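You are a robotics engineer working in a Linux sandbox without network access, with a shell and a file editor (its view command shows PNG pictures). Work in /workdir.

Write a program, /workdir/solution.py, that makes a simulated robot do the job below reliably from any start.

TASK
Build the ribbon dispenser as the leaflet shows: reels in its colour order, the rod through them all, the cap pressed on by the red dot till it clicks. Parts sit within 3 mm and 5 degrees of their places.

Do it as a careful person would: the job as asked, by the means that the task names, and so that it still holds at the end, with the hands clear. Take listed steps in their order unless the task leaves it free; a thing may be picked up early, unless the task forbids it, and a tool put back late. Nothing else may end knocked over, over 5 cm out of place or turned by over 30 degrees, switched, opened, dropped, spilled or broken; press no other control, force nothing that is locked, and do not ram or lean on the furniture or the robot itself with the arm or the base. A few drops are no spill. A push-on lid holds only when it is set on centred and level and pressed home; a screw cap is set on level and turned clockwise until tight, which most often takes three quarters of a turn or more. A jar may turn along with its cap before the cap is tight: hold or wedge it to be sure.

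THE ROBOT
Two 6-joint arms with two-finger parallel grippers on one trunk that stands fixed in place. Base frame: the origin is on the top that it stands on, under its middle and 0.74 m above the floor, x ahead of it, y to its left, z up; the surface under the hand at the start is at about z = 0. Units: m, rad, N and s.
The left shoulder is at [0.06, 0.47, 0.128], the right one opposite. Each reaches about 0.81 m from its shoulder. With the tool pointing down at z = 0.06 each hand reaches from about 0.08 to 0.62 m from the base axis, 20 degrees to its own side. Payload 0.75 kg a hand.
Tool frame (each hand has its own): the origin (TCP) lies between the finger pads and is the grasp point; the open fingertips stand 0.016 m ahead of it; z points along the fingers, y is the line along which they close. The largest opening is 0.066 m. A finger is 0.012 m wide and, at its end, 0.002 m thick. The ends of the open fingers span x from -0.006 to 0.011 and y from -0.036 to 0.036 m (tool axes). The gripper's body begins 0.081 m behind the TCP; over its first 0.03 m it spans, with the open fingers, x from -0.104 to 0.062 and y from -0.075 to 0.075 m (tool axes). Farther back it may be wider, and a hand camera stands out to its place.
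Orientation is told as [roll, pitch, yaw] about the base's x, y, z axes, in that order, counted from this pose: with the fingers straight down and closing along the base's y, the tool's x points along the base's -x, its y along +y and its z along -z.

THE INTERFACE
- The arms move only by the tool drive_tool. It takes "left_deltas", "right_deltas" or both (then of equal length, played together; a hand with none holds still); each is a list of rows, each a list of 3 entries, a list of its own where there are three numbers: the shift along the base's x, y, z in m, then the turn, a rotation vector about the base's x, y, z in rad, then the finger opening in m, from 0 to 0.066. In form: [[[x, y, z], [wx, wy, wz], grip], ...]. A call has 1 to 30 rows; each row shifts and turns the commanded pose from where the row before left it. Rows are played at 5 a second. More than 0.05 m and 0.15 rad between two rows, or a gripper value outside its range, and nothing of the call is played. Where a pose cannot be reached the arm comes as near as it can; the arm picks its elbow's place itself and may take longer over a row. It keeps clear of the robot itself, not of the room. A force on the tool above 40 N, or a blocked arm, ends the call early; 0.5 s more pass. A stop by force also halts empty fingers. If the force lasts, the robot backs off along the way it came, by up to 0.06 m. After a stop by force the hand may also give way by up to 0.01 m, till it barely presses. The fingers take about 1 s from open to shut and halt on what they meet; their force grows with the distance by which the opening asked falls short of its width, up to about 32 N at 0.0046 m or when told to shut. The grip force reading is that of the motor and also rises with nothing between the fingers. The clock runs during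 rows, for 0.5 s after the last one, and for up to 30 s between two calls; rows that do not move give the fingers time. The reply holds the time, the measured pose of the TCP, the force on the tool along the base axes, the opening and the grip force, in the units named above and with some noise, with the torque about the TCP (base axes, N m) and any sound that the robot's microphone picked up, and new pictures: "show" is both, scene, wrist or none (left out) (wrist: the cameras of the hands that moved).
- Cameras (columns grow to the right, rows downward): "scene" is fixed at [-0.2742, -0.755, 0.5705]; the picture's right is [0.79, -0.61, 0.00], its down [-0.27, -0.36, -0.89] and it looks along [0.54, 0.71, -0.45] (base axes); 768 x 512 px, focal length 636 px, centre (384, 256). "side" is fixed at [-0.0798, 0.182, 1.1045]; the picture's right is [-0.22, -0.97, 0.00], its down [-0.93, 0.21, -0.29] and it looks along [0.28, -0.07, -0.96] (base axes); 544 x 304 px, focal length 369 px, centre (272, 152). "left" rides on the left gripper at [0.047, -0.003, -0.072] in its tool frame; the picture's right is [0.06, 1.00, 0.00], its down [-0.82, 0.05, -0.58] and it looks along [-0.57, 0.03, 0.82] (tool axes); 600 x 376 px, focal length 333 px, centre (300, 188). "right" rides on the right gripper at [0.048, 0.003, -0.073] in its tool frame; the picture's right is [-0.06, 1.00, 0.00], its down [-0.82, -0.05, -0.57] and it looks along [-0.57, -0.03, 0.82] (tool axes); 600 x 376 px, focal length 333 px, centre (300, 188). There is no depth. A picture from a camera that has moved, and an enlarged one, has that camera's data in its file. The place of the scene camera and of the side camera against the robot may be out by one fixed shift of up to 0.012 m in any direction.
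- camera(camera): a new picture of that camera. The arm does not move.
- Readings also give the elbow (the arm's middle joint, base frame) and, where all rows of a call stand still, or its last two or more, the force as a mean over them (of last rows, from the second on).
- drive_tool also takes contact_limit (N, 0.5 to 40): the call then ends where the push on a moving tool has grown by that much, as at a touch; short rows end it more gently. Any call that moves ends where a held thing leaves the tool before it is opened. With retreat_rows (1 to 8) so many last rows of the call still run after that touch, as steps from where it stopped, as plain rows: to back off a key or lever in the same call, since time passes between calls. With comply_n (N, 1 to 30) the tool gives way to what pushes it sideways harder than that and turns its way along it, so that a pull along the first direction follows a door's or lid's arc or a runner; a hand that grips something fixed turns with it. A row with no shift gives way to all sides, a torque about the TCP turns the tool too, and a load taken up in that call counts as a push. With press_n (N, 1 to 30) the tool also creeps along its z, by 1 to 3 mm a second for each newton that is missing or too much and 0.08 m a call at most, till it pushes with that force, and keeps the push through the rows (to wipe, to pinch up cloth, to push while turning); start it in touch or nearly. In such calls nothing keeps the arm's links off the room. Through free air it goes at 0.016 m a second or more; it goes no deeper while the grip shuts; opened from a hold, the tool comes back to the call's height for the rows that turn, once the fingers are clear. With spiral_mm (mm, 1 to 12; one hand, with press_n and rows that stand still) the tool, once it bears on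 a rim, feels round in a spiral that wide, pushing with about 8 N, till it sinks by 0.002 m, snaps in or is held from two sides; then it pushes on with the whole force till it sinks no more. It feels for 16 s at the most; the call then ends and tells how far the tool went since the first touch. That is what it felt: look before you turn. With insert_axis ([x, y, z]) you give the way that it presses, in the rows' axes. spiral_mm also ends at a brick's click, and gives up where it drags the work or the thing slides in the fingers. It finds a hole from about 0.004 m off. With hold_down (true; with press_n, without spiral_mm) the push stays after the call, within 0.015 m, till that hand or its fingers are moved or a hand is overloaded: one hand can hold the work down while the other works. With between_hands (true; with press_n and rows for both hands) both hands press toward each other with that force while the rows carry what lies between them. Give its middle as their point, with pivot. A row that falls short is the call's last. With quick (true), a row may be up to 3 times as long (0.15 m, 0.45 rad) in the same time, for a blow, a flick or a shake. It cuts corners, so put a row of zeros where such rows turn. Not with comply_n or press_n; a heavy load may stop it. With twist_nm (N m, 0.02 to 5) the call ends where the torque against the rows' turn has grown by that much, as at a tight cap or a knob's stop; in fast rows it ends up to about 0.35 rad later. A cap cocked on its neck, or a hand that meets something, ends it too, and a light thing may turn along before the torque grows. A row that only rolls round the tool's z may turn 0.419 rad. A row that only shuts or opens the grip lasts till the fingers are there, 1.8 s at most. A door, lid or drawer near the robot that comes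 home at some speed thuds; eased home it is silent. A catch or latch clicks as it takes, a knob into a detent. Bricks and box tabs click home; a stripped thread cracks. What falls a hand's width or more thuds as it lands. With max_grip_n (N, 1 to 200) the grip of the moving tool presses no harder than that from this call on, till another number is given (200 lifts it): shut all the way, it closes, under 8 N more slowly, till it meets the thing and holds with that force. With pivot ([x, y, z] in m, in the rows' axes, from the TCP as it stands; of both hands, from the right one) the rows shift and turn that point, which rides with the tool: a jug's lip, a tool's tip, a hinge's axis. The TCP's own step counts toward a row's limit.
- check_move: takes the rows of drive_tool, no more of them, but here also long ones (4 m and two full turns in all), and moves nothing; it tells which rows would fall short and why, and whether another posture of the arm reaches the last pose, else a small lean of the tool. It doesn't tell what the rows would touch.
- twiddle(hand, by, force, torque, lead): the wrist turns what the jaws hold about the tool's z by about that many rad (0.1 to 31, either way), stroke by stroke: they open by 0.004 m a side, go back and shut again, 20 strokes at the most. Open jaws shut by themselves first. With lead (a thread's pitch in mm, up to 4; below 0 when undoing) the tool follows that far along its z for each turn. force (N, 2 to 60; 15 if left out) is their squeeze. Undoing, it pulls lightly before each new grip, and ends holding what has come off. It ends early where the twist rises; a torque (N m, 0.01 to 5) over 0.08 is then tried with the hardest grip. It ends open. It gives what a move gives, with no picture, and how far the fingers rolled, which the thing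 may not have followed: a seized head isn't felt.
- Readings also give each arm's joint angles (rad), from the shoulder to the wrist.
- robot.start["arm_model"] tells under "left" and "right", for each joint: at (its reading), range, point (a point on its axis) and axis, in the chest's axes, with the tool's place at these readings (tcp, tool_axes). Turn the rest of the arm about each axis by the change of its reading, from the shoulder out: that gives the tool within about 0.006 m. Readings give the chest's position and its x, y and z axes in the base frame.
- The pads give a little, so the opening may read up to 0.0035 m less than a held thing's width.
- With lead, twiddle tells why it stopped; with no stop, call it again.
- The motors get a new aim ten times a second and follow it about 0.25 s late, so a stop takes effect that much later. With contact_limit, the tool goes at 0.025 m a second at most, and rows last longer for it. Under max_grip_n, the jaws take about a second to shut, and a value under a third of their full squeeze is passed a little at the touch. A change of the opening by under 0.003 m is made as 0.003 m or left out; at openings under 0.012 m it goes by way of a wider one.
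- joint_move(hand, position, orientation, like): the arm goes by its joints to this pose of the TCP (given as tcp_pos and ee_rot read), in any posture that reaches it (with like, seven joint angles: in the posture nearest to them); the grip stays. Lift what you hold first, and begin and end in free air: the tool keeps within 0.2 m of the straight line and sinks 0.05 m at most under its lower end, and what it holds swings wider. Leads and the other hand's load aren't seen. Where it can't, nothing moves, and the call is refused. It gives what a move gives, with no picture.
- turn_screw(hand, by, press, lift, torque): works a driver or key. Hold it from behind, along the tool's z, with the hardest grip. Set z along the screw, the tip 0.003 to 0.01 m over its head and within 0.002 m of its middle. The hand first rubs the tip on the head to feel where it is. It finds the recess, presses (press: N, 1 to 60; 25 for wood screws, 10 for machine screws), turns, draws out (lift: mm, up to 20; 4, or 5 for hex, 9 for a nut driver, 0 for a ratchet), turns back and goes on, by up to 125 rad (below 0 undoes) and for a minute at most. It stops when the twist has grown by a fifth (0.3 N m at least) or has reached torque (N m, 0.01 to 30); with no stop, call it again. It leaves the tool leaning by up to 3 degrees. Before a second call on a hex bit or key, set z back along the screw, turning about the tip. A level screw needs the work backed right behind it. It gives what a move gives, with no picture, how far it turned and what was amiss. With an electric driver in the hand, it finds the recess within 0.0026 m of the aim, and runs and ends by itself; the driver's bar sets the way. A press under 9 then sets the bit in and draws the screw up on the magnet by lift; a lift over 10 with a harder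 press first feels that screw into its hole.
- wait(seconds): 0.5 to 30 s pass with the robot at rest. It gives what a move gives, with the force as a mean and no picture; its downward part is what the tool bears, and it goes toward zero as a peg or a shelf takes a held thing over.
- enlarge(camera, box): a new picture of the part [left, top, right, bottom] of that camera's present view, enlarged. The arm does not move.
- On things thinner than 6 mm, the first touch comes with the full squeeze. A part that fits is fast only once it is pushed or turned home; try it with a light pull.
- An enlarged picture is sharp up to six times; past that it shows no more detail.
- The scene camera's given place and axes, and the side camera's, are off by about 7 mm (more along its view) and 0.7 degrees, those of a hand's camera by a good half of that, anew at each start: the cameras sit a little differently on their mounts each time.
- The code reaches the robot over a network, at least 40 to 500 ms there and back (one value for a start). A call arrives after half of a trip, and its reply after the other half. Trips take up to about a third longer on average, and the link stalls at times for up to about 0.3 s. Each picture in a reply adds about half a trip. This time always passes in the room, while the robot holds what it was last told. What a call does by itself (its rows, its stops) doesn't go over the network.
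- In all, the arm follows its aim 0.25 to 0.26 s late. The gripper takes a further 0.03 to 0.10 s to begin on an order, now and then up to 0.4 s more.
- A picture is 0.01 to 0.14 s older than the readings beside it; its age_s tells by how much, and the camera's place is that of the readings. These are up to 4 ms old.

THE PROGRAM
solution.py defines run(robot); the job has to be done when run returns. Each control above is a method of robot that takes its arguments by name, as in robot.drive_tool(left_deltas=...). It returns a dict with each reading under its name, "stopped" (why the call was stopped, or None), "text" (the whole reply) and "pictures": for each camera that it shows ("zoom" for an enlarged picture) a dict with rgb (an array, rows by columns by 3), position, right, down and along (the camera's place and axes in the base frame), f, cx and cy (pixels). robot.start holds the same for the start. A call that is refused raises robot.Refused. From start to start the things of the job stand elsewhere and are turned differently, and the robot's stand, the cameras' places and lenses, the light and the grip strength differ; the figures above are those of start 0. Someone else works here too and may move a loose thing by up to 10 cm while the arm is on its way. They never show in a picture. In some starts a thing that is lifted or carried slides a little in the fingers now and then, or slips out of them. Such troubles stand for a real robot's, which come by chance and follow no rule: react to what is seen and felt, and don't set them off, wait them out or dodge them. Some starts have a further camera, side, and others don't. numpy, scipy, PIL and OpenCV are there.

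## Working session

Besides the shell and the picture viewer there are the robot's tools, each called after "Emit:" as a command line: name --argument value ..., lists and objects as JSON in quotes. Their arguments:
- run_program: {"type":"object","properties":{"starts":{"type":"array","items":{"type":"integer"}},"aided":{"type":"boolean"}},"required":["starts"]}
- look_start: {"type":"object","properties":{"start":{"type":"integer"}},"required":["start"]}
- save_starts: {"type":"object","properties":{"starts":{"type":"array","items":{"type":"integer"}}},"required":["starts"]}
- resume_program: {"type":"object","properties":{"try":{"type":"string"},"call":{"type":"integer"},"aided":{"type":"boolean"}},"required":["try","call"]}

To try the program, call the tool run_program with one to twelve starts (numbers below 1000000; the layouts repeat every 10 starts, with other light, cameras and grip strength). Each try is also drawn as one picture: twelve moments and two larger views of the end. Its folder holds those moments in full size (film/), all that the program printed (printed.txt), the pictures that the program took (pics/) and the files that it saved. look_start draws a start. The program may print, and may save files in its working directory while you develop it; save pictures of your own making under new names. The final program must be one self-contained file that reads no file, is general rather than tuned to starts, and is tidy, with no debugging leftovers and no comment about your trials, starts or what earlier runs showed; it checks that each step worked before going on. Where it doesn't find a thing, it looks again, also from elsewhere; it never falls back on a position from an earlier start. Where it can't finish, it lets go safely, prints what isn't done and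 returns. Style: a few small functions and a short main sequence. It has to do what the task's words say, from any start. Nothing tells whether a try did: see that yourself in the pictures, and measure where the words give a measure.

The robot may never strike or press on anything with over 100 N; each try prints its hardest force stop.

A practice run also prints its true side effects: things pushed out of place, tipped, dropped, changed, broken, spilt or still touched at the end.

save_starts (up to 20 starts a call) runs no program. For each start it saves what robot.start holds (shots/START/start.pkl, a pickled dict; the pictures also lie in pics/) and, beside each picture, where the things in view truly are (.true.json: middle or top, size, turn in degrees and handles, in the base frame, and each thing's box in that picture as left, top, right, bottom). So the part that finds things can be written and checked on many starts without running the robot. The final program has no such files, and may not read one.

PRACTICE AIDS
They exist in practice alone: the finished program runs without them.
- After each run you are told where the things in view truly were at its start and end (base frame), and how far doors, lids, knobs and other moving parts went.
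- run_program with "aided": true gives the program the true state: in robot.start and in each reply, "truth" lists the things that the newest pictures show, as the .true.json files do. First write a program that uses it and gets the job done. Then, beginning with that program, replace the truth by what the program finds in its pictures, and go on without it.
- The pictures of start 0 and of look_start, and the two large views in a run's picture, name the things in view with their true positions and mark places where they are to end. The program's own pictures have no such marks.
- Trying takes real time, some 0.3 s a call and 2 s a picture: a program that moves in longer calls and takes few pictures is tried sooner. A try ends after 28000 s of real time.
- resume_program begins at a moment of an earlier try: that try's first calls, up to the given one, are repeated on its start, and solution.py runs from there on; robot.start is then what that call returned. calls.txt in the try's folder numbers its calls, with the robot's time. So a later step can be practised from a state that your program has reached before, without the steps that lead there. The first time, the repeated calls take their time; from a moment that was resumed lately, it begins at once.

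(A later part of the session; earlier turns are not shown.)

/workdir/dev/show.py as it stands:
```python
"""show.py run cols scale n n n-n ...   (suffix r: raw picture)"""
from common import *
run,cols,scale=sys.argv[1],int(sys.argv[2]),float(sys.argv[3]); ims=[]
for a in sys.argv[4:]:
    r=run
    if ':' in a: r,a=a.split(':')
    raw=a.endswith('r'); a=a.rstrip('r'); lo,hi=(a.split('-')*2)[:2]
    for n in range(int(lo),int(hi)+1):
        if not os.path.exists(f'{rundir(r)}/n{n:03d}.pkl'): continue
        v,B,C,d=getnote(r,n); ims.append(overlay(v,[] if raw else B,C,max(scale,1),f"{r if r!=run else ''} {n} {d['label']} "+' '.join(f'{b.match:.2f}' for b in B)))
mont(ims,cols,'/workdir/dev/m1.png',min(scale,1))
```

```bash
cd /workdir; for s in 30 31 37; do echo == $s; grep -v "learn" runs/019_start$s/log.txt | awk '/pick guide/{f=1} f' | sed -e "s/\['BASE\([^]]*\]\).*/BASE\1/" | cut -c1-170 | head -$([ $s = 30 ] && echo 16 || echo 24); done
```

```text
== 30
[c339 t656 p60] #131 pick guide bar [ 0.3  0.2 -1.  -0.   0.5 -0. ] z 23.9 ['BAR 0.86/124 [ 0.3  0.2 -1.  -0.   0.5 -0. ]']
[c340 t656 p60] hold (0, 0, 12.5) 5 0 margin 10
[c344 t666 p60] grip 17.0 [-0.41 -0.18  0.53  0.11 -0.05  0.27]
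[c349 t678 p65] #132 sight right whole 0.64/489 [-0.2  1.  -0.6  0.3  0.4  0. ] BASE 0.92/69 [ 0.  -0.1  0.1 -0.3 -0.1 -0. ]
[c349 t678 p65] #133 measure guide bar [-3.   0.  -0.8  0.5 -1.4  0.1] ['BAR 1.00/122 [-3.   0.  -0.8  0.5 -1.4  0.1]']
[c349 t678 p65]    truth guide bar est-true [ 3.21  0.7  -0.91] yaw -94.0 tilt 1 est pitch 1.47
[c355 t694 p70] #134 sight right whole 0.54/418 [-1.2 -0.3 -2.3 -1.   0.7  0.3] BASE 0.84/71 [-0.9  0.1 -0.9 -0.2  0.9  0.3]
[c355 t694 p70] TROUBLE guide bar the base is not where it was
[c361 t712 p77] #135 base ['None 0.63/134 [-5.4 -6.4 -8.8 -2.2  5.4  0.1]']
[c364 t724 p89] #136 base ['None 0.47/139 [ 0.8  2.4 -7.1 10.8 -1.4  0.9]']
[c367 t742 p89] #137 base []
[c370 t748 p89] #138 base []
[c373 t754 p89] #139 base []
[c376 t760 p89] #140 base []
[c376 t760 p89] TROUBLE guide bar the base is not found
[c381 t768 p103] #141 base ['None 0.72/278 [ 2.1 -0.2 -2.   2.6  0.3  2.1]']
== 31
[c416 t742 p48] #143 pick guide bar [-1.2  1.   2.4 -0.3  0.1 -0.2] z 25.5 ['BAR 0.85/118 [-1.2  1.   2.4 -0.3  0.1 -0.2]']
[c417 t742 p48] hold (0, 0, 12.5) 5 0 margin 10
[c422 t752 p48] grip 16.9 [-1.05  0.7   0.28 -0.04 -0.1  -0.08]
[c427 t764 p53] #144 sight right whole 0.66/209 [ 0.   1.4  0.   0.8  0.1 -0.2] BASE 0.97/37 [-0.4  0.1  0.2  0.1 -0.2 -0. ]
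[c427 t764 p53] #145 measure guide bar [-4.4 -0.1 -1.7 -2.6 -0.9 -0.4] ['BAR 0.93/117 [-4.4 -0.1 -1.7 -2.6 -0.9 -0.4]']
[c427 t764 p53]    truth guide bar est-true [-8.18  4.99 -0.52] yaw -89.0 tilt 0 est pitch 1.03
[c430 t773 p58] #146 sight right whole 0.66/392 [-0.   0.7 -0.8 -0.1  0.4  0. ] BASE 0.94/102 [ 0.2  0.   0.1  0.1  0.  -0.1]
[c430 t773 p58] #147 measure guide bar [ 4.9  0.1  0.3  1.7 -0.5  0. ] ['BAR 1.00/113 [ 4.9  0.1  0.3  1.7 -0.5  0. ]']
[c430 t773 p58]    truth guide bar est-true [-7.35  0.43 -0.26] yaw -89.0 tilt 3 est pitch 0.61
[c430 t773 p58] line up guide bar [ 0.  0. 17.] [ 5.42 -0.48  0.81  1.66 -1.03  0.  ] in hand [  1.68   0.02  13.72 178.81   0.62  -9.86]
[c434 t784 p63] #148 sight right whole 0.67/336 [-0.1 -0.1  0.1  0.6  0.1 -0.1] BASE 0.98/70 [-0.5 -0.  -0.  -0.2  0.2 -0. ]
[c434 t784 p63] #149 measure guide bar [0.3 0.  0.1 0.6 0.1 0. ] ['BAR 1.00/114 [0.3 0.  0.1 0.6 0.1 0. ]']
[c434 t784 p63]    truth guide bar est-true [-7.93  0.36  0.03] yaw -90.0 tilt 2 est pitch -0.55
[c434 t784 p63] line up guide bar [ 0.  0. 17.] [ 0.53  0.61  0.31 -0.02  0.06 -0.05] in hand [  1.99  -0.03  13.6  179.4    0.51  -9.77]
[c435 t792 p63] enter guide bar [-1.66  0.56 13.22  0.19  0.94 -0.09] [ 0.3 -1.8  4.2]
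[c436 t792 p68] #150 sight right whole 0.70/298 [-0.9  0.2 -0.4  0.2 -0.  -0.1] BASE 1.00/68 [-1.7 -0.2 -0.3 -0.6  0.5 -0.1]
[c436 t792 p68] #151 measure guide bar [ 0.2  0.   1.5  0.  -2.   0. ] ['BAR 0.99/111 [ 0.2  0.   1.5  0.  -2.   0. ]']
[c436 t792 p68]    truth guide bar est-true [-7.96  0.21 -0.49] yaw -90.0 tilt 2 est pitch 0.57
[c436 t792 p68] entered guide bar [-0.37  0.55 15.27 -0.03 -1.04  0.06] in hand [  2.06  -0.07  12.09 179.2    0.48 -12.9 ]
[c443 t808 p73] #152 sight right whole 0.63/256 [ 1.7 -0.9  1.4 -1.2 -0.3  0.2] BASE 1.00/45 [ 0.7 -0.4  0.9 -0.2 -0.3 -0.1]
[c443 t808 p73] #153 measure guide bar [ 0.1 -0.   0.   0.   0.   0. ] ['BAR 1.00/111 [ 0.1 -0.   0.   0.   0.   0. ]']
[c443 t808 p73]    truth guide bar est-true [-7.64  0.56  0.06] yaw -90.0 tilt 2 est pitch -0.36
[c443 t808 p73] line up guide bar [ 0.  0. 17.] [-1.36 -0.11 -2.29  1.09  0.23 -0.18] in hand [  2.14  -0.06  12.06 179.24   0.42 -12.88]
[c448 t820 p73] #154 sight right whole 0.94/254 [1.1 0.1 0.4 0.4 0.3 0.1] BASE 1.00/27 [-1.  -0.3  0.3 -0.8  0.7  0.2]
== 37
[c418 t727 p113] #150 pick guide bar [-1.5  0.9  0.8 -0.   0.9  0.1] z 24.0 ['BAR 0.80/126 [-1.5  0.9  0.8 -0.   0.9  0.1]']
[c419 t727 p113] hold (0, 0, 12.5) 5 0 margin 10
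[c423 t736 p113] grip 16.8 [-0.23  0.42  0.09  0.27 -0.03  0.05]
[c427 t746 p118] #151 sight right whole 0.68/417 [ 1.7  1.4 -1.2  2.1  1.7  0.5] BASE 0.94/39 [ 0.   0.4 -0.6  0.3 -0.2 -0.7]
[c427 t746 p118] #152 measure guide bar [-1.2  0.  -0.7 -0.2 -1.6 -0. ] ['BAR 1.00/119 [-1.2  0.  -0.7 -0.2 -1.6 -0. ]']
[c427 t746 p118]    truth guide bar est-true [ 1.35 -1.89 -1.67] yaw -83.0 tilt 0 est pitch 0.63
[c436 t765 p122] #153 sight right whole 0.79/315 [ 1.3 -1.3  1.3 -1.8 -0.9 -0.5] BASE 0.59/60 [ 0.2 -0.3  0.1 -0.4  0.6  0. ]
[c436 t765 p122] #154 measure guide bar [ 0.4 -0.1 -0.7  0.2 -2.1 -0.3] ['BAR 0.97/117 [ 0.4 -0.1 -0.7  0.2 -2.1 -0.3]']
[c436 t765 p122]    truth guide bar est-true [ 1.97 -1.23 -2.65] yaw -83.0 tilt 2 est pitch 0.58
[c436 t765 p122] line up guide bar [ 0.  0. 17.] [ 0.95 -0.46 -3.58  1.86 -1.38  0.37] in hand [  0.37   0.06  13.97 179.43   0.48 -13.74]
[c440 t775 p127] #155 sight right whole 0.83/339 [ 0.2  0.4 -0.   0.2 -0.   0.2] BASE 0.73/58 [-0.  -0.3  0.4 -0.7  0.8  0.3]
[c440 t775 p127] #156 measure guide bar [-0.   0.1  1.1  0.1 -0.9  0.1] ['BAR 0.99/114 [-0.   0.1  1.1  0.1 -0.9  0.1]']
[c440 t775 p127]    truth guide bar est-true [ 2.2  -1.66 -0.8 ] yaw -83.0 tilt 1 est pitch 0.08
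[c440 t775 p127] line up guide bar [ 0.  0. 17.] [-0.75  0.58  1.43 -0.01 -0.83 -0.27] in hand [   0.17   -0.08   12.9  -179.34   -0.24   15.14]
[c449 t793 p132] #157 sight right whole 0.77/314 [ 0.2 -0.1  0.2 -0.4 -0.2 -0.3] BASE 0.48/62 [ 0.3  0.1 -0.  -0.2  0.3  0.1]
[c449 t793 p132] #158 measure guide bar [ 0.   0.   0.   0.2 -0.  -0. ] ['BAR 0.98/114 [ 0.   0.   0.   0.2 -0.  -0. ]']
[c449 t793 p132]    truth guide bar est-true [ 2.58 -2.17 -0.76] yaw -83.0 tilt 2 est pitch -0.57
[c449 t793 p132] line up guide bar [ 0.  0. 17.] [ 0.89 -0.48 -1.    0.52 -0.02  0.61] in hand [   0.18   -0.09   12.88 -179.19   -0.23   15.14]
[c450 t801 p132] enter guide bar [-0.37 -0.59 12.76  0.07  0.58  0.18] [-2.5 -8.3  1. ]
[c451 t801 p136] #159 sight right whole 0.79/302 [ 0.1 -0.7 -0.1 -0.2 -0.   0.1] BASE 0.56/59 [ 0.4 -0.1 -0.  -0.2  0.3  0.1]
[c451 t801 p136] #160 measure guide bar [ 0.1 -0.1 -1.  -0.1 -1.2 -0.1] ['BAR 0.98/112 [ 0.1 -0.1 -1.  -0.1 -1.2 -0.1]']
[c451 t801 p136]    truth guide bar est-true [ 2.24 -1.93 -2.02] yaw -83.0 tilt 0 est pitch 0.06
[c451 t801 p136] entered guide bar [-0.52 -0.19 11.71  0.19 -0.63 -0.05] in hand [   0.41    0.05   13.89 -179.11   -0.38   17.04]
[c458 t816 p141] #161 sight right whole 0.80/315 [-0.1  0.8 -0.2  0.3 -0.1  0.2] BASE 0.68/59 [ 0.   0.2 -0.1 -0.3  0.3  0.4]
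```

```bash
cd /workdir; for s in 32 35; do echo == $s; head -12 runs/019_start$s/log.txt | cut -c1-150; done; echo == 33;  grep -v "learn\|truth" runs/019_start33/log.txt | grep -B14 -A8 "rod is stuck" | sed -e "s/\['BASE\([^]]*\]\).*/BASE\1/" | cut -c1-170
```

```text
== 32
[c5 t13 p1] #1 mount ['None 0.98/128 [ 0.4 -2.7  3.2 -0.1  0.1 -0. ]']
[c5 t13 p2] #2 base ['None 0.00/0 [-0.  0.  0.  0.  0. -0.]']
[c8 t20 p4] #3 base ['None 0.00/0 [0. 0. 0. 0. 0. 0.]']
[c12 t28 p6] #4 base ['None 0.00/0 [0. 0. 0. 0. 0. 0.]']
[c15 t36 p7] #5 base ['None 0.00/0 [0. 0. 0. 0. 0. 0.]']
[c19 t44 p8] #6 base ['None 0.00/0 [-0. -0.  0.  0.  0. -0.]']
[c22 t51 p10] #7 base ['None 0.00/0 [ 0.  0.  0.  0.  0. -0.]']
[c22 t51 p10] TROUBLE cheek the base is not found
[c27 t60 p12] #8 base ['None 0.00/0 [0. 0. 0. 0. 0. 0.]']
[c30 t66 p13] #9 base ['None 0.00/0 [0. 0. 0. 0. 0. 0.]']
[c33 t73 p15] #10 base ['None 0.00/0 [0. 0. 0. 0. 0. 0.]']
[c36 t80 p16] #11 base ['None 0.00/0 [-0.  0.  0.  0.  0. -0.]']
== 35
[c6 t15 p1] #1 mount ['None 0.96/129 [-3.2 -0.2 10.8 -0.1 -0.1  0. ]']
[c6 t15 p3] #2 base ['None 0.00/0 [0. 0. 0. 0. 0. 0.]']
[c9 t21 p4] #3 base ['None 0.00/0 [0. 0. 0. 0. 0. 0.]']
[c12 t28 p6] #4 base ['None 0.00/0 [-0. -0.  0.  0.  0. -0.]']
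[c15 t35 p7] #5 base ['None 0.00/0 [0. 0. 0. 0. 0. 0.]']
[c19 t43 p9] #6 base ['None 0.00/0 [0. 0. 0. 0. 0. 0.]']
[c22 t50 p11] #7 base ['None 0.00/0 [0. 0. 0. 0. 0. 0.]']
[c22 t50 p11] TROUBLE cheek the base is not found
[c27 t59 p12] #8 base ['None 0.00/0 [0. 0. 0. 0. 0. 0.]']
[c30 t64 p14] #9 base ['None 0.00/0 [0. 0. 0. 0. 0. 0.]']
[c33 t71 p15] #10 base ['None 0.00/0 [ 0.  0.  0.  0.  0. -0.]']
[c36 t78 p17] #11 base ['None 0.00/0 [0. 0. 0. 0. 0. 0.]']
== 33
[c355 t675 p78] slid -33.0 [-33.99  -0.45  -2.2    0.06  -0.03  -0.34]
[c358 t679 p78] #127 sight right whole 0.96/844 [ 0.5 -0.2 -2.1 -0.1 -0.7 -0.3] BASE 0.99/223 [ 0.2  0.5  0.7  0.5 -0.9  0.4]
[c359 t679 p85] #128 sight left whole 0.94/594 [1.1 0.3 1.8 0.1 0.4 0. ] BASE 0.62/1 [-1.8 -0.   0.1  0.1  0.2  0.1]
[c359 t679 p85] line up rod [-30.   0.   0.] [-1.32 -0.49 -0.29  0.01  0.39 -0.15] in hand [ -13.94   -0.78    5.19   -0.39 -159.82   -0.  ]
[c361 t689 p86] #129 sight right whole 0.96/844 [-1.  -0.3 -1.9 -0.1 -0.3 -0.1] BASE 0.99/216 [ 0.2  0.5  0.7  0.4 -0.8  0.4]
[c362 t689 p93] #130 sight left whole 0.90/581 [ 1.4 -0.   1.8 -0.3  0.6 -0.3] BASE 1.00/1 [-2.9 -0.3  0.4 -0.2  0.3 -0. ]
[c362 t689 p93] line up rod [-30.   0.   0.] [-0.6  -0.33 -0.39  0.39 -0.27  0.36] in hand [ -13.94   -0.78    5.19   -0.39 -159.82   -0.  ]
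[c363 t700 p93] enter rod [-19.02   0.35   0.83  -0.1   -0.03   0.12] [-0.2  2.2 -1.7]
[c364 t700 p93] #131 sight right whole 0.96/838 [-1.3 -0.1 -1.9  0.3 -0.6  0.3] BASE 0.99/216 [ 0.2  0.5  0.8  0.4 -0.8  0.4]
[c365 t700 p100] #132 sight left whole 0.81/626 [ 1.1 -0.3  1.6 -1.4 -0.1 -0.6] BASE 0.76/16 [-0.4 -0.4  0.1 -0.2  0.1 -0.1]
[c365 t700 p100] entered rod [-18.2   -0.89   2.62   1.     0.72   0.44] in hand [ -13.94   -0.78    5.19   -0.39 -159.82   -0.  ]
[c366 t710 p100] slide -0.5 [-1.13 -0.95  1.22  0.07 -0.12  0.18] [-1.4  4.9  0. ]
[c367 t710 p107] #133 sight left whole 0.87/601 [18.4 -0.6  0.2 -0.1  0.4  0.1] BASE 0.07/12 [-1.4 -0.3  0.3 -0.1  0.1 -0.1]
[c367 t710 p108] slid -0.5 [-19.88  -0.24   0.28   0.16  -0.56   0.08]
[c367 t710 p108] TROUBLE rod the rod is stuck
[c373 t726 p116] #134 sight right whole 0.94/880 [-20.4   0.    1.7   1.7  -0.1   0.5] BASE 0.99/210 [ 0.2  0.6  0.7  0.6 -0.8  0.4]
[c374 t726 p124] #135 sight left whole 0.87/1099 [-0.6  0.5 -2.2 -0.2  0.   0.1] BASE 0.93/208 [ 0.1  0.  -0.2  0.1 -0.1  0.1]
[c374 t726 p125] #136 measure rod [ 0.8  0.8 -1.  -0.   0.5 -0.2] ['ROD 0.35/151 [ 0.8  0.8 -1.  -0.   0.5 -0.2]']
[c374 t726 p125] #137 measure rod [ 0.8  0.8 -1.  -0.   0.5 -0.2] ['ROD 0.35/151 [ 0.8  0.8 -1.  -0.   0.5 -0.2]']
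[c374 t726 p125] TROUBLE rod the rod is not where it was left
[c381 t755 p125] #138 sight right whole 0.94/879 [ 1.  -0.7  1.6  0.1 -0.  -0.1] BASE 0.98/210 [ 0.2  0.5  0.8  0.5 -0.8  0.4]
[c382 t755 p134] #139 sight left whole 0.87/995 [ 0.4  0.7 -1.3 -0.1  0.  -0. ] BASE 0.93/180 [ 0.2 -0.  -0.3  0.1  0.   0. ]
[c382 t755 p135] #140 measure rod [ 0.4  0.4 -1.3  0.  -0.1  0.3] ['ROD 0.37/136 [ 0.4  0.4 -1.3  0.  -0.1  0.3]']
```

```bash
cd /workdir/dev; python3 show.py 019_start30 3 1 132 134 135r 019_start31:146 019_start31:147 019_start37:155 019_start33:132 019_start33:133 019_start38:$(grep "pick cap" ../runs/019_start38/log.txt | head -1 | sed 's/.*#\([0-9]*\).*/\1/'); for s in 38 39 46; do echo == $s; grep -v "learn\|truth\|sight" ../runs/019_start$s/log.txt | awk '/ cap /{f=1} f' | grep -v "\] press" | cut -c1-150 | head -22; done
```

```text
== 38
[c362 t616 p94] #144 cap ['CAP 0.91/30 [-0.   0.1 -0.1 -0.   0.2  3.6]']
[c363 t616 p94] hold (4, 0, 10) 20 0 margin 10
[c367 t624 p94] #145 pick cap [ 1.   2.7 -2.3  0.2 -1.1  3.6] z 17.6 ['CAP 0.94/82 [ 1.   2.7 -2.3  0.2 -1.1  3.6]']
[c368 t624 p94] hold (4, 0, 10) 20 0 margin 10
[c372 t631 p94]   << drive_tool {'stopped': 'stopped in row 2 (right hand): the force on the tool passed its limit at 40 N (the readings are from afte
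[c372 t631 p94] TROUBLE cap a move was cut short: stopped in row 2 (right hand): the force on the tool passed its limit at 40 N (the readings are from
[c373 t632 p94]   << drive_tool {'stops so far': '1, the hardest at 40 N'}
[c374 t633 p95]   << drive_tool {'stops so far': '1, the hardest at 40 N'}
[c375 t635 p95]   << drive_tool {'stops so far': '1, the hardest at 40 N'}
[c376 t637 p95]   << drive_tool {'stops so far': '1, the hardest at 40 N'}
[c377 t637 p95] hold (4, 0, 10) 20 0 margin 10
[c378 t638 p95]   << drive_tool {'stops so far': '1, the hardest at 40 N'}
[c379 t640 p95]   << drive_tool {'stops so far': '1, the hardest at 40 N'}
[c380 t642 p95]   << drive_tool {'stops so far': '1, the hardest at 40 N'}
[c381 t642 p95] #146 pick cap [-0.9 -1.7  0.  -0.2 -0.2 -0.2] z 17.6 ['CAP 0.93/83 [-0.9 -1.7  0.  -0.2 -0.2 -0.2]']
[c382 t642 p95] hold (4, 0, 10) 20 0 margin 10
[c383 t644 p95]   << drive_tool {'stops so far': '1, the hardest at 40 N'}
[c384 t646 p95]   << drive_tool {'stops so far': '1, the hardest at 40 N'}
[c385 t648 p95]   << drive_tool {'stops so far': '1, the hardest at 40 N'}
[c386 t649 p95]   << drive_tool {'stops so far': '1, the hardest at 40 N'}
[c386 t649 p95] grip 26.6 [-0.71  0.2   0.07  0.15 -0.13  0.19]
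[c386 t649 p95] TROUBLE cap the fingers did not get hold
== 39
[c330 t548 p39] #133 cap ['CAP 0.93/30 [ 0.  -0.   0.1 -0.   0.   1.4]']
[c331 t548 p40] hold (4, 0, 10) 20 0 margin 10
[c335 t557 p40] #134 pick cap [ 1.3  0.2  0.8 -0.2 -0.6 -0.9] z 21.1 ['CAP 0.94/84 [ 1.3  0.2  0.8 -0.2 -0.6 -0.9]']
[c336 t557 p40] hold (4, 0, 10) 20 0 margin 10
[c346 t574 p40] grip 26.7 [ 0.68 -0.43  0.29  0.23  0.04 -0.16]
[c346 t574 p40] TROUBLE cap the fingers did not get hold
[c351 t581 p40] hold (4, 0, 10) 20 0 margin 10
[c354 t584 p40] #135 pick cap [-1.5  1.4  0.1 -0.2 -0.1 -0.1] z 21.2 ['CAP 0.96/82 [-1.5  1.4  0.1 -0.2 -0.1 -0.1]']
[c355 t584 p40] hold (4, 0, 10) 20 0 margin 10
[c359 t592 p40] grip 21.1 [ 0.26 -0.24 -0.35  0.01 -0.14  0.01]
[c363 t601 p40] #137 measure cap [-0.9  0.1 -0.7  0.3  0.9 -0.3] ['CAP 0.92/82 [-0.9  0.1 -0.7  0.3  0.9 -0.3]']
[c369 t610 p41] #139 measure cap [ 0.2  0.   0.2  0.1 -0.1 -0. ] ['CAP 0.94/81 [ 0.2  0.   0.2  0.1 -0.1 -0. ]']
[c369 t610 p41] line up cap [17.5  0.   0. ] [ 1.47 -0.03  0.91  1.02  0.03  0.  ] in hand [  -0.83   -0.08   11.56 -177.08   -0.42   29.99]
[c373 t615 p41] #141 measure cap [ 0.1 -0.   0.1  0.  -0.1 -0. ] ['CAP 0.92/81 [ 0.1 -0.   0.1  0.  -0.1 -0. ]']
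[c373 t615 p41] line up cap [17.5  0.   0. ] [-0.17  0.14  0.69  0.05  0.19 -0.19] in hand [  -0.75   -0.07   11.39 -177.03   -0.48   30.08]
[c374 t618 p41] enter cap [ 6.95  0.12 -1.09  0.27  0.01  0.24] [0.9 4.2 1.9]
[c375 t618 p42] #143 measure cap [-0.1 -0.   0.   0.1  2.5  0.2] ['CAP 0.94/81 [-0.1 -0.   0.   0.1  2.5  0.2]']
[c375 t618 p42] entered cap [ 6.96  0.1  -0.72  0.49  2.44  0.43] in hand [  -0.86   -0.04   11.42 -177.53   -0.09   26.25]
[c383 t627 p42]   << drive_tool {'heard': 'snap'}
[c390 t638 p42] #145 measure cap [ 0.9  0.8 -0.2 -0.1  0.5 -0.2] ['CAP 0.86/78 [ 0.9  0.8 -0.2 -0.1  0.5 -0.2]']
[c390 t638 p42] placed cap True [ 0.93  0.79 -0.24 -0.13  0.53 -0.16]
[c395 t652 p46] #146 rest ['BOARD 0.90/250 [ 0.1  0.   0.2 -0.2 -0.1  0. ]']
== 46
[c398 t645 p52] #143 cap ['CAP 0.96/28 [-0.   0.  -0.1 -0.   0.2 -0.3]']
[c399 t645 p52] hold (4, 0, 10) 20 0 margin 10
[c402 t652 p52] #144 pick cap [ 3.4  2.  -0.9  0.  -0.7 -0.6] z 18.9 ['CAP 0.95/82 [ 3.4  2.  -0.9  0.  -0.7 -0.6]']
[c403 t652 p52] hold (4, 0, 10) 20 0 margin 10
[c407 t660 p52]   << drive_tool {'stopped': 'stopped in row 2 (right hand): the force on the tool passed its limit at 40 N (the readings are from afte
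[c407 t660 p52] TROUBLE cap a move was cut short: stopped in row 2 (right hand): the force on the tool passed its limit at 40 N (the readings are from
[c408 t661 p52]   << drive_tool {'stops so far': '1, the hardest at 40 N'}
[c409 t662 p52]   << drive_tool {'stops so far': '1, the hardest at 40 N'}
[c410 t664 p52]   << drive_tool {'stops so far': '1, the hardest at 40 N'}
[c411 t666 p52]   << drive_tool {'stops so far': '1, the hardest at 40 N'}
[c412 t666 p52] hold (4, 0, 10) 20 0 margin 10
[c413 t668 p52]   << drive_tool {'stops so far': '1, the hardest at 40 N'}
[c414 t670 p52]   << drive_tool {'stops so far': '1, the hardest at 40 N'}
[c415 t670 p52] #145 pick cap [-1.5  0.1  0.1 -0.  -0.2  0.2] z 19.0 ['CAP 0.96/80 [-1.5  0.1  0.1 -0.  -0.2  0.2]']
[c416 t670 p52] hold (4, 0, 10) 20 0 margin 10
[c417 t672 p52]   << drive_tool {'stops so far': '1, the hardest at 40 N'}
[c418 t675 p52]   << drive_tool {'stops so far': '1, the hardest at 40 N'}
[c419 t676 p52]   << drive_tool {'stops so far': '1, the hardest at 40 N'}
[c419 t676 p52] grip 21.1 [-0.92 -0.14 -0.49  0.12 -0.11 -0.19]
[c420 t679 p52]   << drive_tool {'stops so far': '1, the hardest at 40 N'}
[c421 t683 p52]   << drive_tool {'stops so far': '1, the hardest at 40 N'}
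[c422 t685 p52]   << drive_tool {'stops so far': '1, the hardest at 40 N'}
```

View /workdir/dev/m1.png

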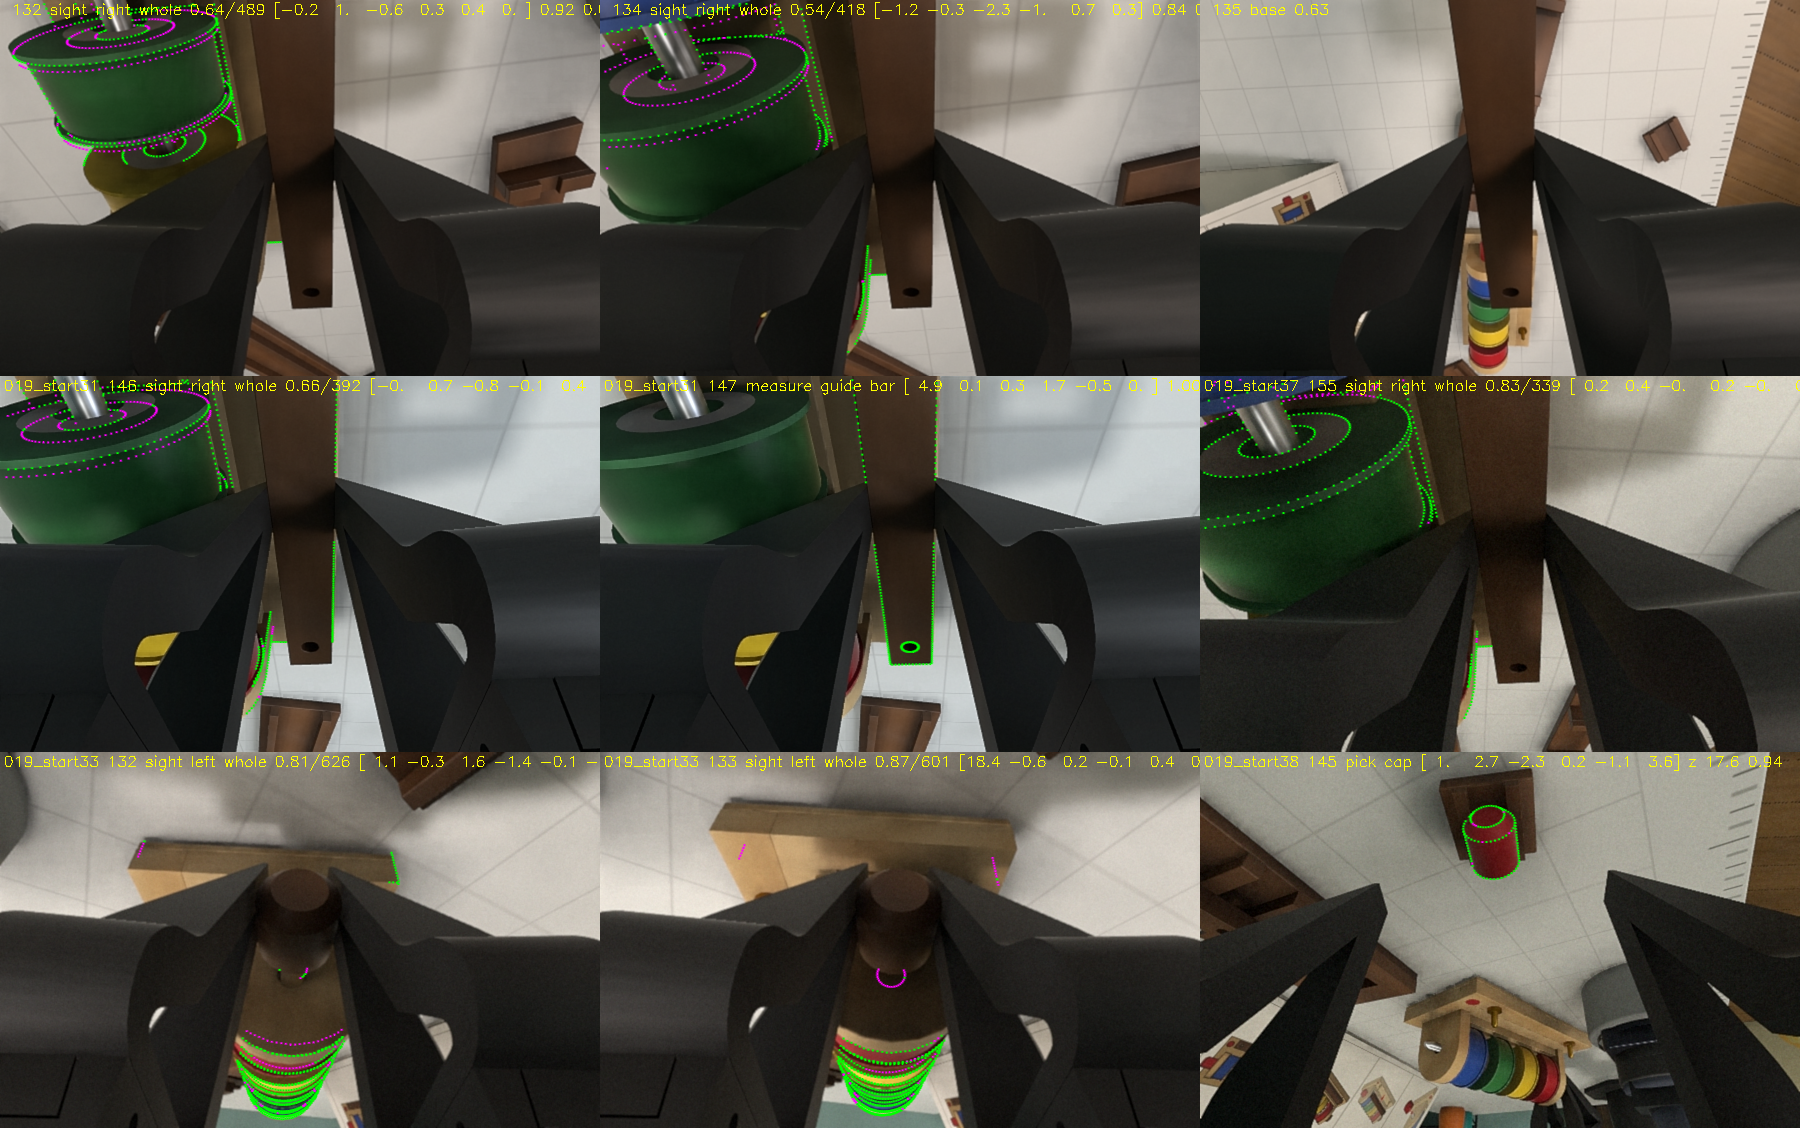

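```bash
cd /workdir; ls; ls dev; wc -l src/*.py; cat src/a_geom.py src/b_shapes.py
```

```text
dev
pics
runs
shots
solution.py
src
src_v14
src_v18
start0
an_arm.py
an_arm2.py
an_arm3.py
an_arm4.py
an_arm5.py
an_band.py
arm.pkl
band.pkl
build.sh
cal_base.py
cal_fing.py
cal_parts.py
col1.py
common.py
exlib.py
m1.png
m2.png
mont.py
p_reach.py
pk.py
show.py
summ.py
t_cap.py
t_err.py
t_force.py
t_hand.py
t_lay.py
t_reach.py
t_rod.py
t_search.py
t_shaft.py
t_sight.py
t_slip.py
z_debug.py
  146 src/a_geom.py
   97 src/b_shapes.py
  134 src/c_fit.py
  140 src/d_arm.py
   75 src/e_see.py
  144 src/f_bench.py
  471 src/g_job.py
 1207 total
import itertools
from contextlib import suppress
from dataclasses import dataclass

import cv2
import numpy as np
from scipy.spatial import ConvexHull
from scipy.spatial.transform import Rotation

X, Y, Z = np.eye(3)
RADIANS = np.r_[1, 1, 1, np.radians([1, 1, 1])]


# ---------------------------------------------------------------- poses (4 x 4, millimetres)

def pose(place=(0, 0, 0), axes=np.eye(3)):
    matrix = np.eye(4)
    matrix[:3, :3], matrix[:3, 3] = axes, place
    return matrix


def shift(x=0.0, y=0.0, z=0.0):
    return pose((x, y, z))


def spin(vector):
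    return cv2.Rodrigues(np.asarray(vector, float))[0]


def turn(axis, degrees):
    return pose(axes=spin(np.radians(degrees) * axis))


def inv(matrix):
    return np.linalg.inv(matrix)


def carry(matrix, points):
    return np.asarray(points, float) @ matrix[:3, :3].T + matrix[:3, 3]


def unit(vector):
    return vector / np.maximum(np.linalg.norm(vector, axis=-1, keepdims=True), 1e-12)


def twist(matrix):
    """A pose as a shift and a rotation vector."""
    return np.r_[matrix[:3, 3], Rotation.from_matrix(matrix[:3, :3]).as_rotvec()]


def untwist(step):
    return pose(step[:3], spin(step[3:]))


def way(start, end):
    """The shift and the rotation vector, both along the robot's axes, that lead from one pose to another."""
    return np.r_[end[:3, 3] - start[:3, 3], Rotation.from_matrix(end[:3, :3] @ start[:3, :3].T).as_rotvec()]


def moved(start, step):
    return pose(start[:3, 3] + step[:3], spin(step[3:]) @ start[:3, :3])


def gap(a, b):
    """The distance and the angle in degrees between two poses."""
    step = twist(inv(a) @ b)
    return np.linalg.norm(step[:3]), np.degrees(np.linalg.norm(step[3:]))


def around(at, xs=(0,), ys=(0,), zs=(0,), pitches=(0,), frame=None):
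    """The pose, and a grid of poses round it along the axes of the frame (its own, if none is given)."""
    frame = at if frame is None else frame
    return [at] + [frame @ shift(x, y, z) @ turn(Y, pitch) @ inv(frame) @ at
                   for x, y, z, pitch in itertools.product(xs, ys, zs, pitches)]


def heading(matrix):
    return np.degrees(np.arctan2(matrix[1, 0], matrix[0, 0]))


# ---------------------------------------------------------------- shapes

class Shape:
    """Convex solids, which hide what is behind them, and points along the edges that pictures show."""

    def __init__(self):
        self.solids, self.corners, self.dots = [], [], np.zeros((0, 14))

    def edge(self, a, b, face, other, smooth=False):
        count = max(1, round(np.linalg.norm(b - a) / 1.5))
        along = a + np.outer((np.arange(count) + 0.5) / count, b - a)
        rest = np.tile(np.r_[unit(b - a), face, other, smooth, np.linalg.norm(b - a) / count], (count, 1))
        self.dots = np.vstack([self.dots, np.hstack([along, rest])])

    def solid(self, points, edges=True, standing=False):
        hull = ConvexHull(points)
        self.solids.append(np.unique(hull.equations.round(6), axis=0))
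        self.corners.append(hull.points[hull.vertices])
        for i, j in itertools.product(range(len(hull.simplices)), range(3)):
            face, other = hull.equations[[i, hull.neighbors[i, j]], :3]
            on_ground = standing and min(face[2], other[2]) < -0.99
            if edges and i < hull.neighbors[i, j] and face @ other < 0.9999 and not on_ground:
                self.edge(*hull.points[np.delete(hull.simplices[i], j)], face, other, face @ other > 0.85)
        return self

    def box(self, xs, ys, zs, standing=True, edges=True):
        return self.solid(np.array(list(itertools.product(xs, ys, zs)), float), edges, standing)

    def lathe(self, centre, axis, profile, standing=False):
        return self.solid(np.vstack([ring(np.add(centre, at * axis), axis, r) for at, r in profile]), True, standing)

    def outline(self, points, face):
        points = np.asarray(points, float)
        for a, b in zip(points, np.roll(points, 1, axis=0)):
            self.edge(a, b, face, face)
        return self

    def add(self, other, at):
        axes = at[:3, :3].T
        for planes in other.solids:
            self.solids.append(np.c_[planes[:, :3] @ axes, planes[:, 3] - planes[:, :3] @ axes @ at[:3, 3]])
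        self.corners += [carry(at, corners) for corners in other.corners]
        directions = other.dots[:, 3:12] @ np.kron(np.eye(3), axes)
        self.dots = np.vstack([self.dots, np.c_[carry(at, other.dots[:, :3]), directions, other.dots[:, 12:]]])
        return self


def ring(centre, axis, radius, count=40):
    angles = np.arange(count) * 2 * np.pi / count
    return centre + radius * (np.outer(np.cos(angles), np.roll(axis, 1)) + np.outer(np.sin(angles), np.roll(axis, 2)))


def hidden(eye, points, bodies):
    """Which of the points lie in or behind one of the bodies, seen from the eye."""
    result = np.zeros(len(points), bool)
    for body in bodies:
        back = inv(body.pose)
        start, ends = carry(back, eye), carry(back, points)
        for planes in body.shape.solids:
            a = planes[:, :3] @ start + planes[:, 3] + 0.05
            b = ends @ planes[:, :3].T + planes[:, 3] + 0.05
            cross = a / np.where(np.abs(a - b) < 1e-9, 1e-9, a - b)
            enter = np.where(a > b, cross, 0).max(axis=1)
            leave = np.where(a <= b, cross, 1).min(axis=1)
            result |= np.maximum(enter, 0) < np.minimum(leave, 1)
    return result


# ---------------------------------------------------------------- the kit (x runs along the rod, toward the red dot)

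def base_shape():
    shape = Shape().box((-100, 100), (-50, 50), (0, 18)).outline(ring(np.array([89, -35, 18]), Z, 6.35), Z)
    for k in (-1, 1):
        shape.box((-73.35, 73.35), (10 + k * 17.1, 10 + k * 23.9), (18, 25.7))
        shape.outline([(k * x, 10 + y, 18) for x, y in [(73.7, -20.3), (86.3, -20.3), (86.3, 20.3), (73.7, 20.3)]], Z)
        shape.lathe((k * 65, -39, 18), Z, [(0, 7), (3, 7)], standing=True)
        shape.lathe((k * 65, -39, 18), Z, [(3, 2.95), (14.7, 2.95), (17, 1.85)], standing=True)
    for x in (-39.85, 0, 39.85):
        shape.box((x - 5.55, x + 5.55), (-6.8, 26.8), (18, 28.5))
    return shape


def cheek_shape():
    """The origin is the middle of the hole."""
    arch = [(27.9 * np.cos(a), 27.9 * np.sin(a)) for a in np.linspace(0, np.pi, 13)] + [(-27.9, -31), (27.9, -31)]
    shape = Shape().solid(np.array([(x, y, z) for y, z in arch for x in (-5.95, 5.95)]))
    shape.box((-5.95, 5.95), (-20, 20), (-41, -31), standing=False)
    shape.dots = shape.dots[(np.abs(shape.dots[:, 2] + 31) > 0.1) | (np.abs(shape.dots[:, 1]) > 20.1)]
    return shape.outline(ring(5.95 * X, X, 5), X).outline(ring(-5.95 * X, X, 5), -X)


def reel_shape():
    shape = Shape().lathe((0, 0, 0), X, [(-10.5, 26.2), (10.5, 26.2)])
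    for k in (-1, 1):
        shape.lathe((0, 0, 0), X, [(k * 12, 28), (k * 10.5, 28)])
        shape.outline(ring(k * 12 * X, X, 7.55), k * X).outline(ring(k * 12 * X, X, 15), k * X)
    return shape


def rod_shape():
    """The origin is where the shaft leaves the knob."""
    shape = Shape().lathe((0, 0, 0), X, [(0, 3.95), (185, 3.95), (187, 2.2)])
    return shape.lathe((0, 0, 0), X, [(-26, 7), (-22, 11), (-3, 11), (0, 9)])


def cap_shape():
    return Shape().lathe((0, 0, 0), X, [(-12.5, 11), (8.5, 11), (12.5, 7)]).outline(ring(-12.5 * X, X, 4.5), -X)


def bar_shape():
    shape = Shape().box((-78, 78), (-9, 9), (-6, 6), standing=False)
    for x, k in itertools.product((-65, 65), (-1, 1)):
        shape.outline(ring(np.array([x, 0, 6 * k]), Z, 3.5), k * Z)
    return shape


def board_shape():
    shape = Shape().box((-125, -5), (-40, 40), (0, 18)).box((-5, 125), (-40, 40), (0, 7.8))
    return shape.box((15, 24.5), (-40, 40), (7.8, 18)).box((105.5, 115), (-40, 40), (7.8, 18))


def cradle_shape():
    shape = Shape().box((-125, 125), (-32, 32), (0, 6.5))
    return shape.box((-125, 125), (-23.9, -17.3), (6.5, 15.7)).box((-125, 125), (17.3, 23.9), (6.5, 15.7))


def rod_rest_shape():
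    shape = Shape().box((-80, 80), (-20, 20), (0, 6.5))
    for x, k in itertools.product((-55, 55), (-1, 1)):
        shape.box((x - 5, x + 5), (k * 4.8, k * 20), (6.5, 24))
    return shape.box((-60, -50), (-5, 5), (6, 20), edges=False).box((50, 60), (-5, 5), (6, 20), edges=False)


def cap_rest_shape():
    shape = Shape().box((-20, 20), (-20, 20), (0, 8))
    return shape.box((-20, 20), (-14, -8), (8, 12.5)).box((-20, 20), (8, 14), (8, 12.5))


def finger_shape(opening):
    """Both fingers in the tool's frame, as the hand's own camera sees them."""
    shape = Shape()
    for k in (-1, 1):
        def at(x, y, z):
            return np.array([x, k * (opening / 2 + y), z])
        for a, b in [(at(7.4, 0, 16), at(-2.4, 0, 16)), (at(-2.4, 0, 16), at(-20.7, 5.1, -34.2)),
                     (at(7.4, 1.85, 16), at(13.5, 15.2, -14.1))]:
            shape.edge(a, b, -Z, -Z)
    return shape


def hand_cover(opening):
    """The hand with a margin round it: no edge is looked for behind this."""
    shape = Shape().box((-106, 64), (-77, 77), (-250, -79), edges=False)
    for k in (-1, 1):
        wedge = [(x, y, 17) for x in (-3.5, 8.5) for y in (-1, 3)] + [(x, y, -35) for x in (-22, 19) for y in (4, 26)]
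        knuckle = list(itertools.product((-30, 30), (4.5, 70), (-38, -60)))
        for points in (wedge, knuckle):
            shape.solid(np.array(points) * [1, k, 1] + k * opening / 2 * Y, edges=False)
    return shape


BASE, CHEEK, REEL, ROD, CAP, BAR = base_shape(), cheek_shape(), reel_shape(), rod_shape(), cap_shape(), bar_shape()
BOARD, CRADLE, ROD_REST, CAP_REST = board_shape(), cradle_shape(), rod_rest_shape(), cap_rest_shape()
```

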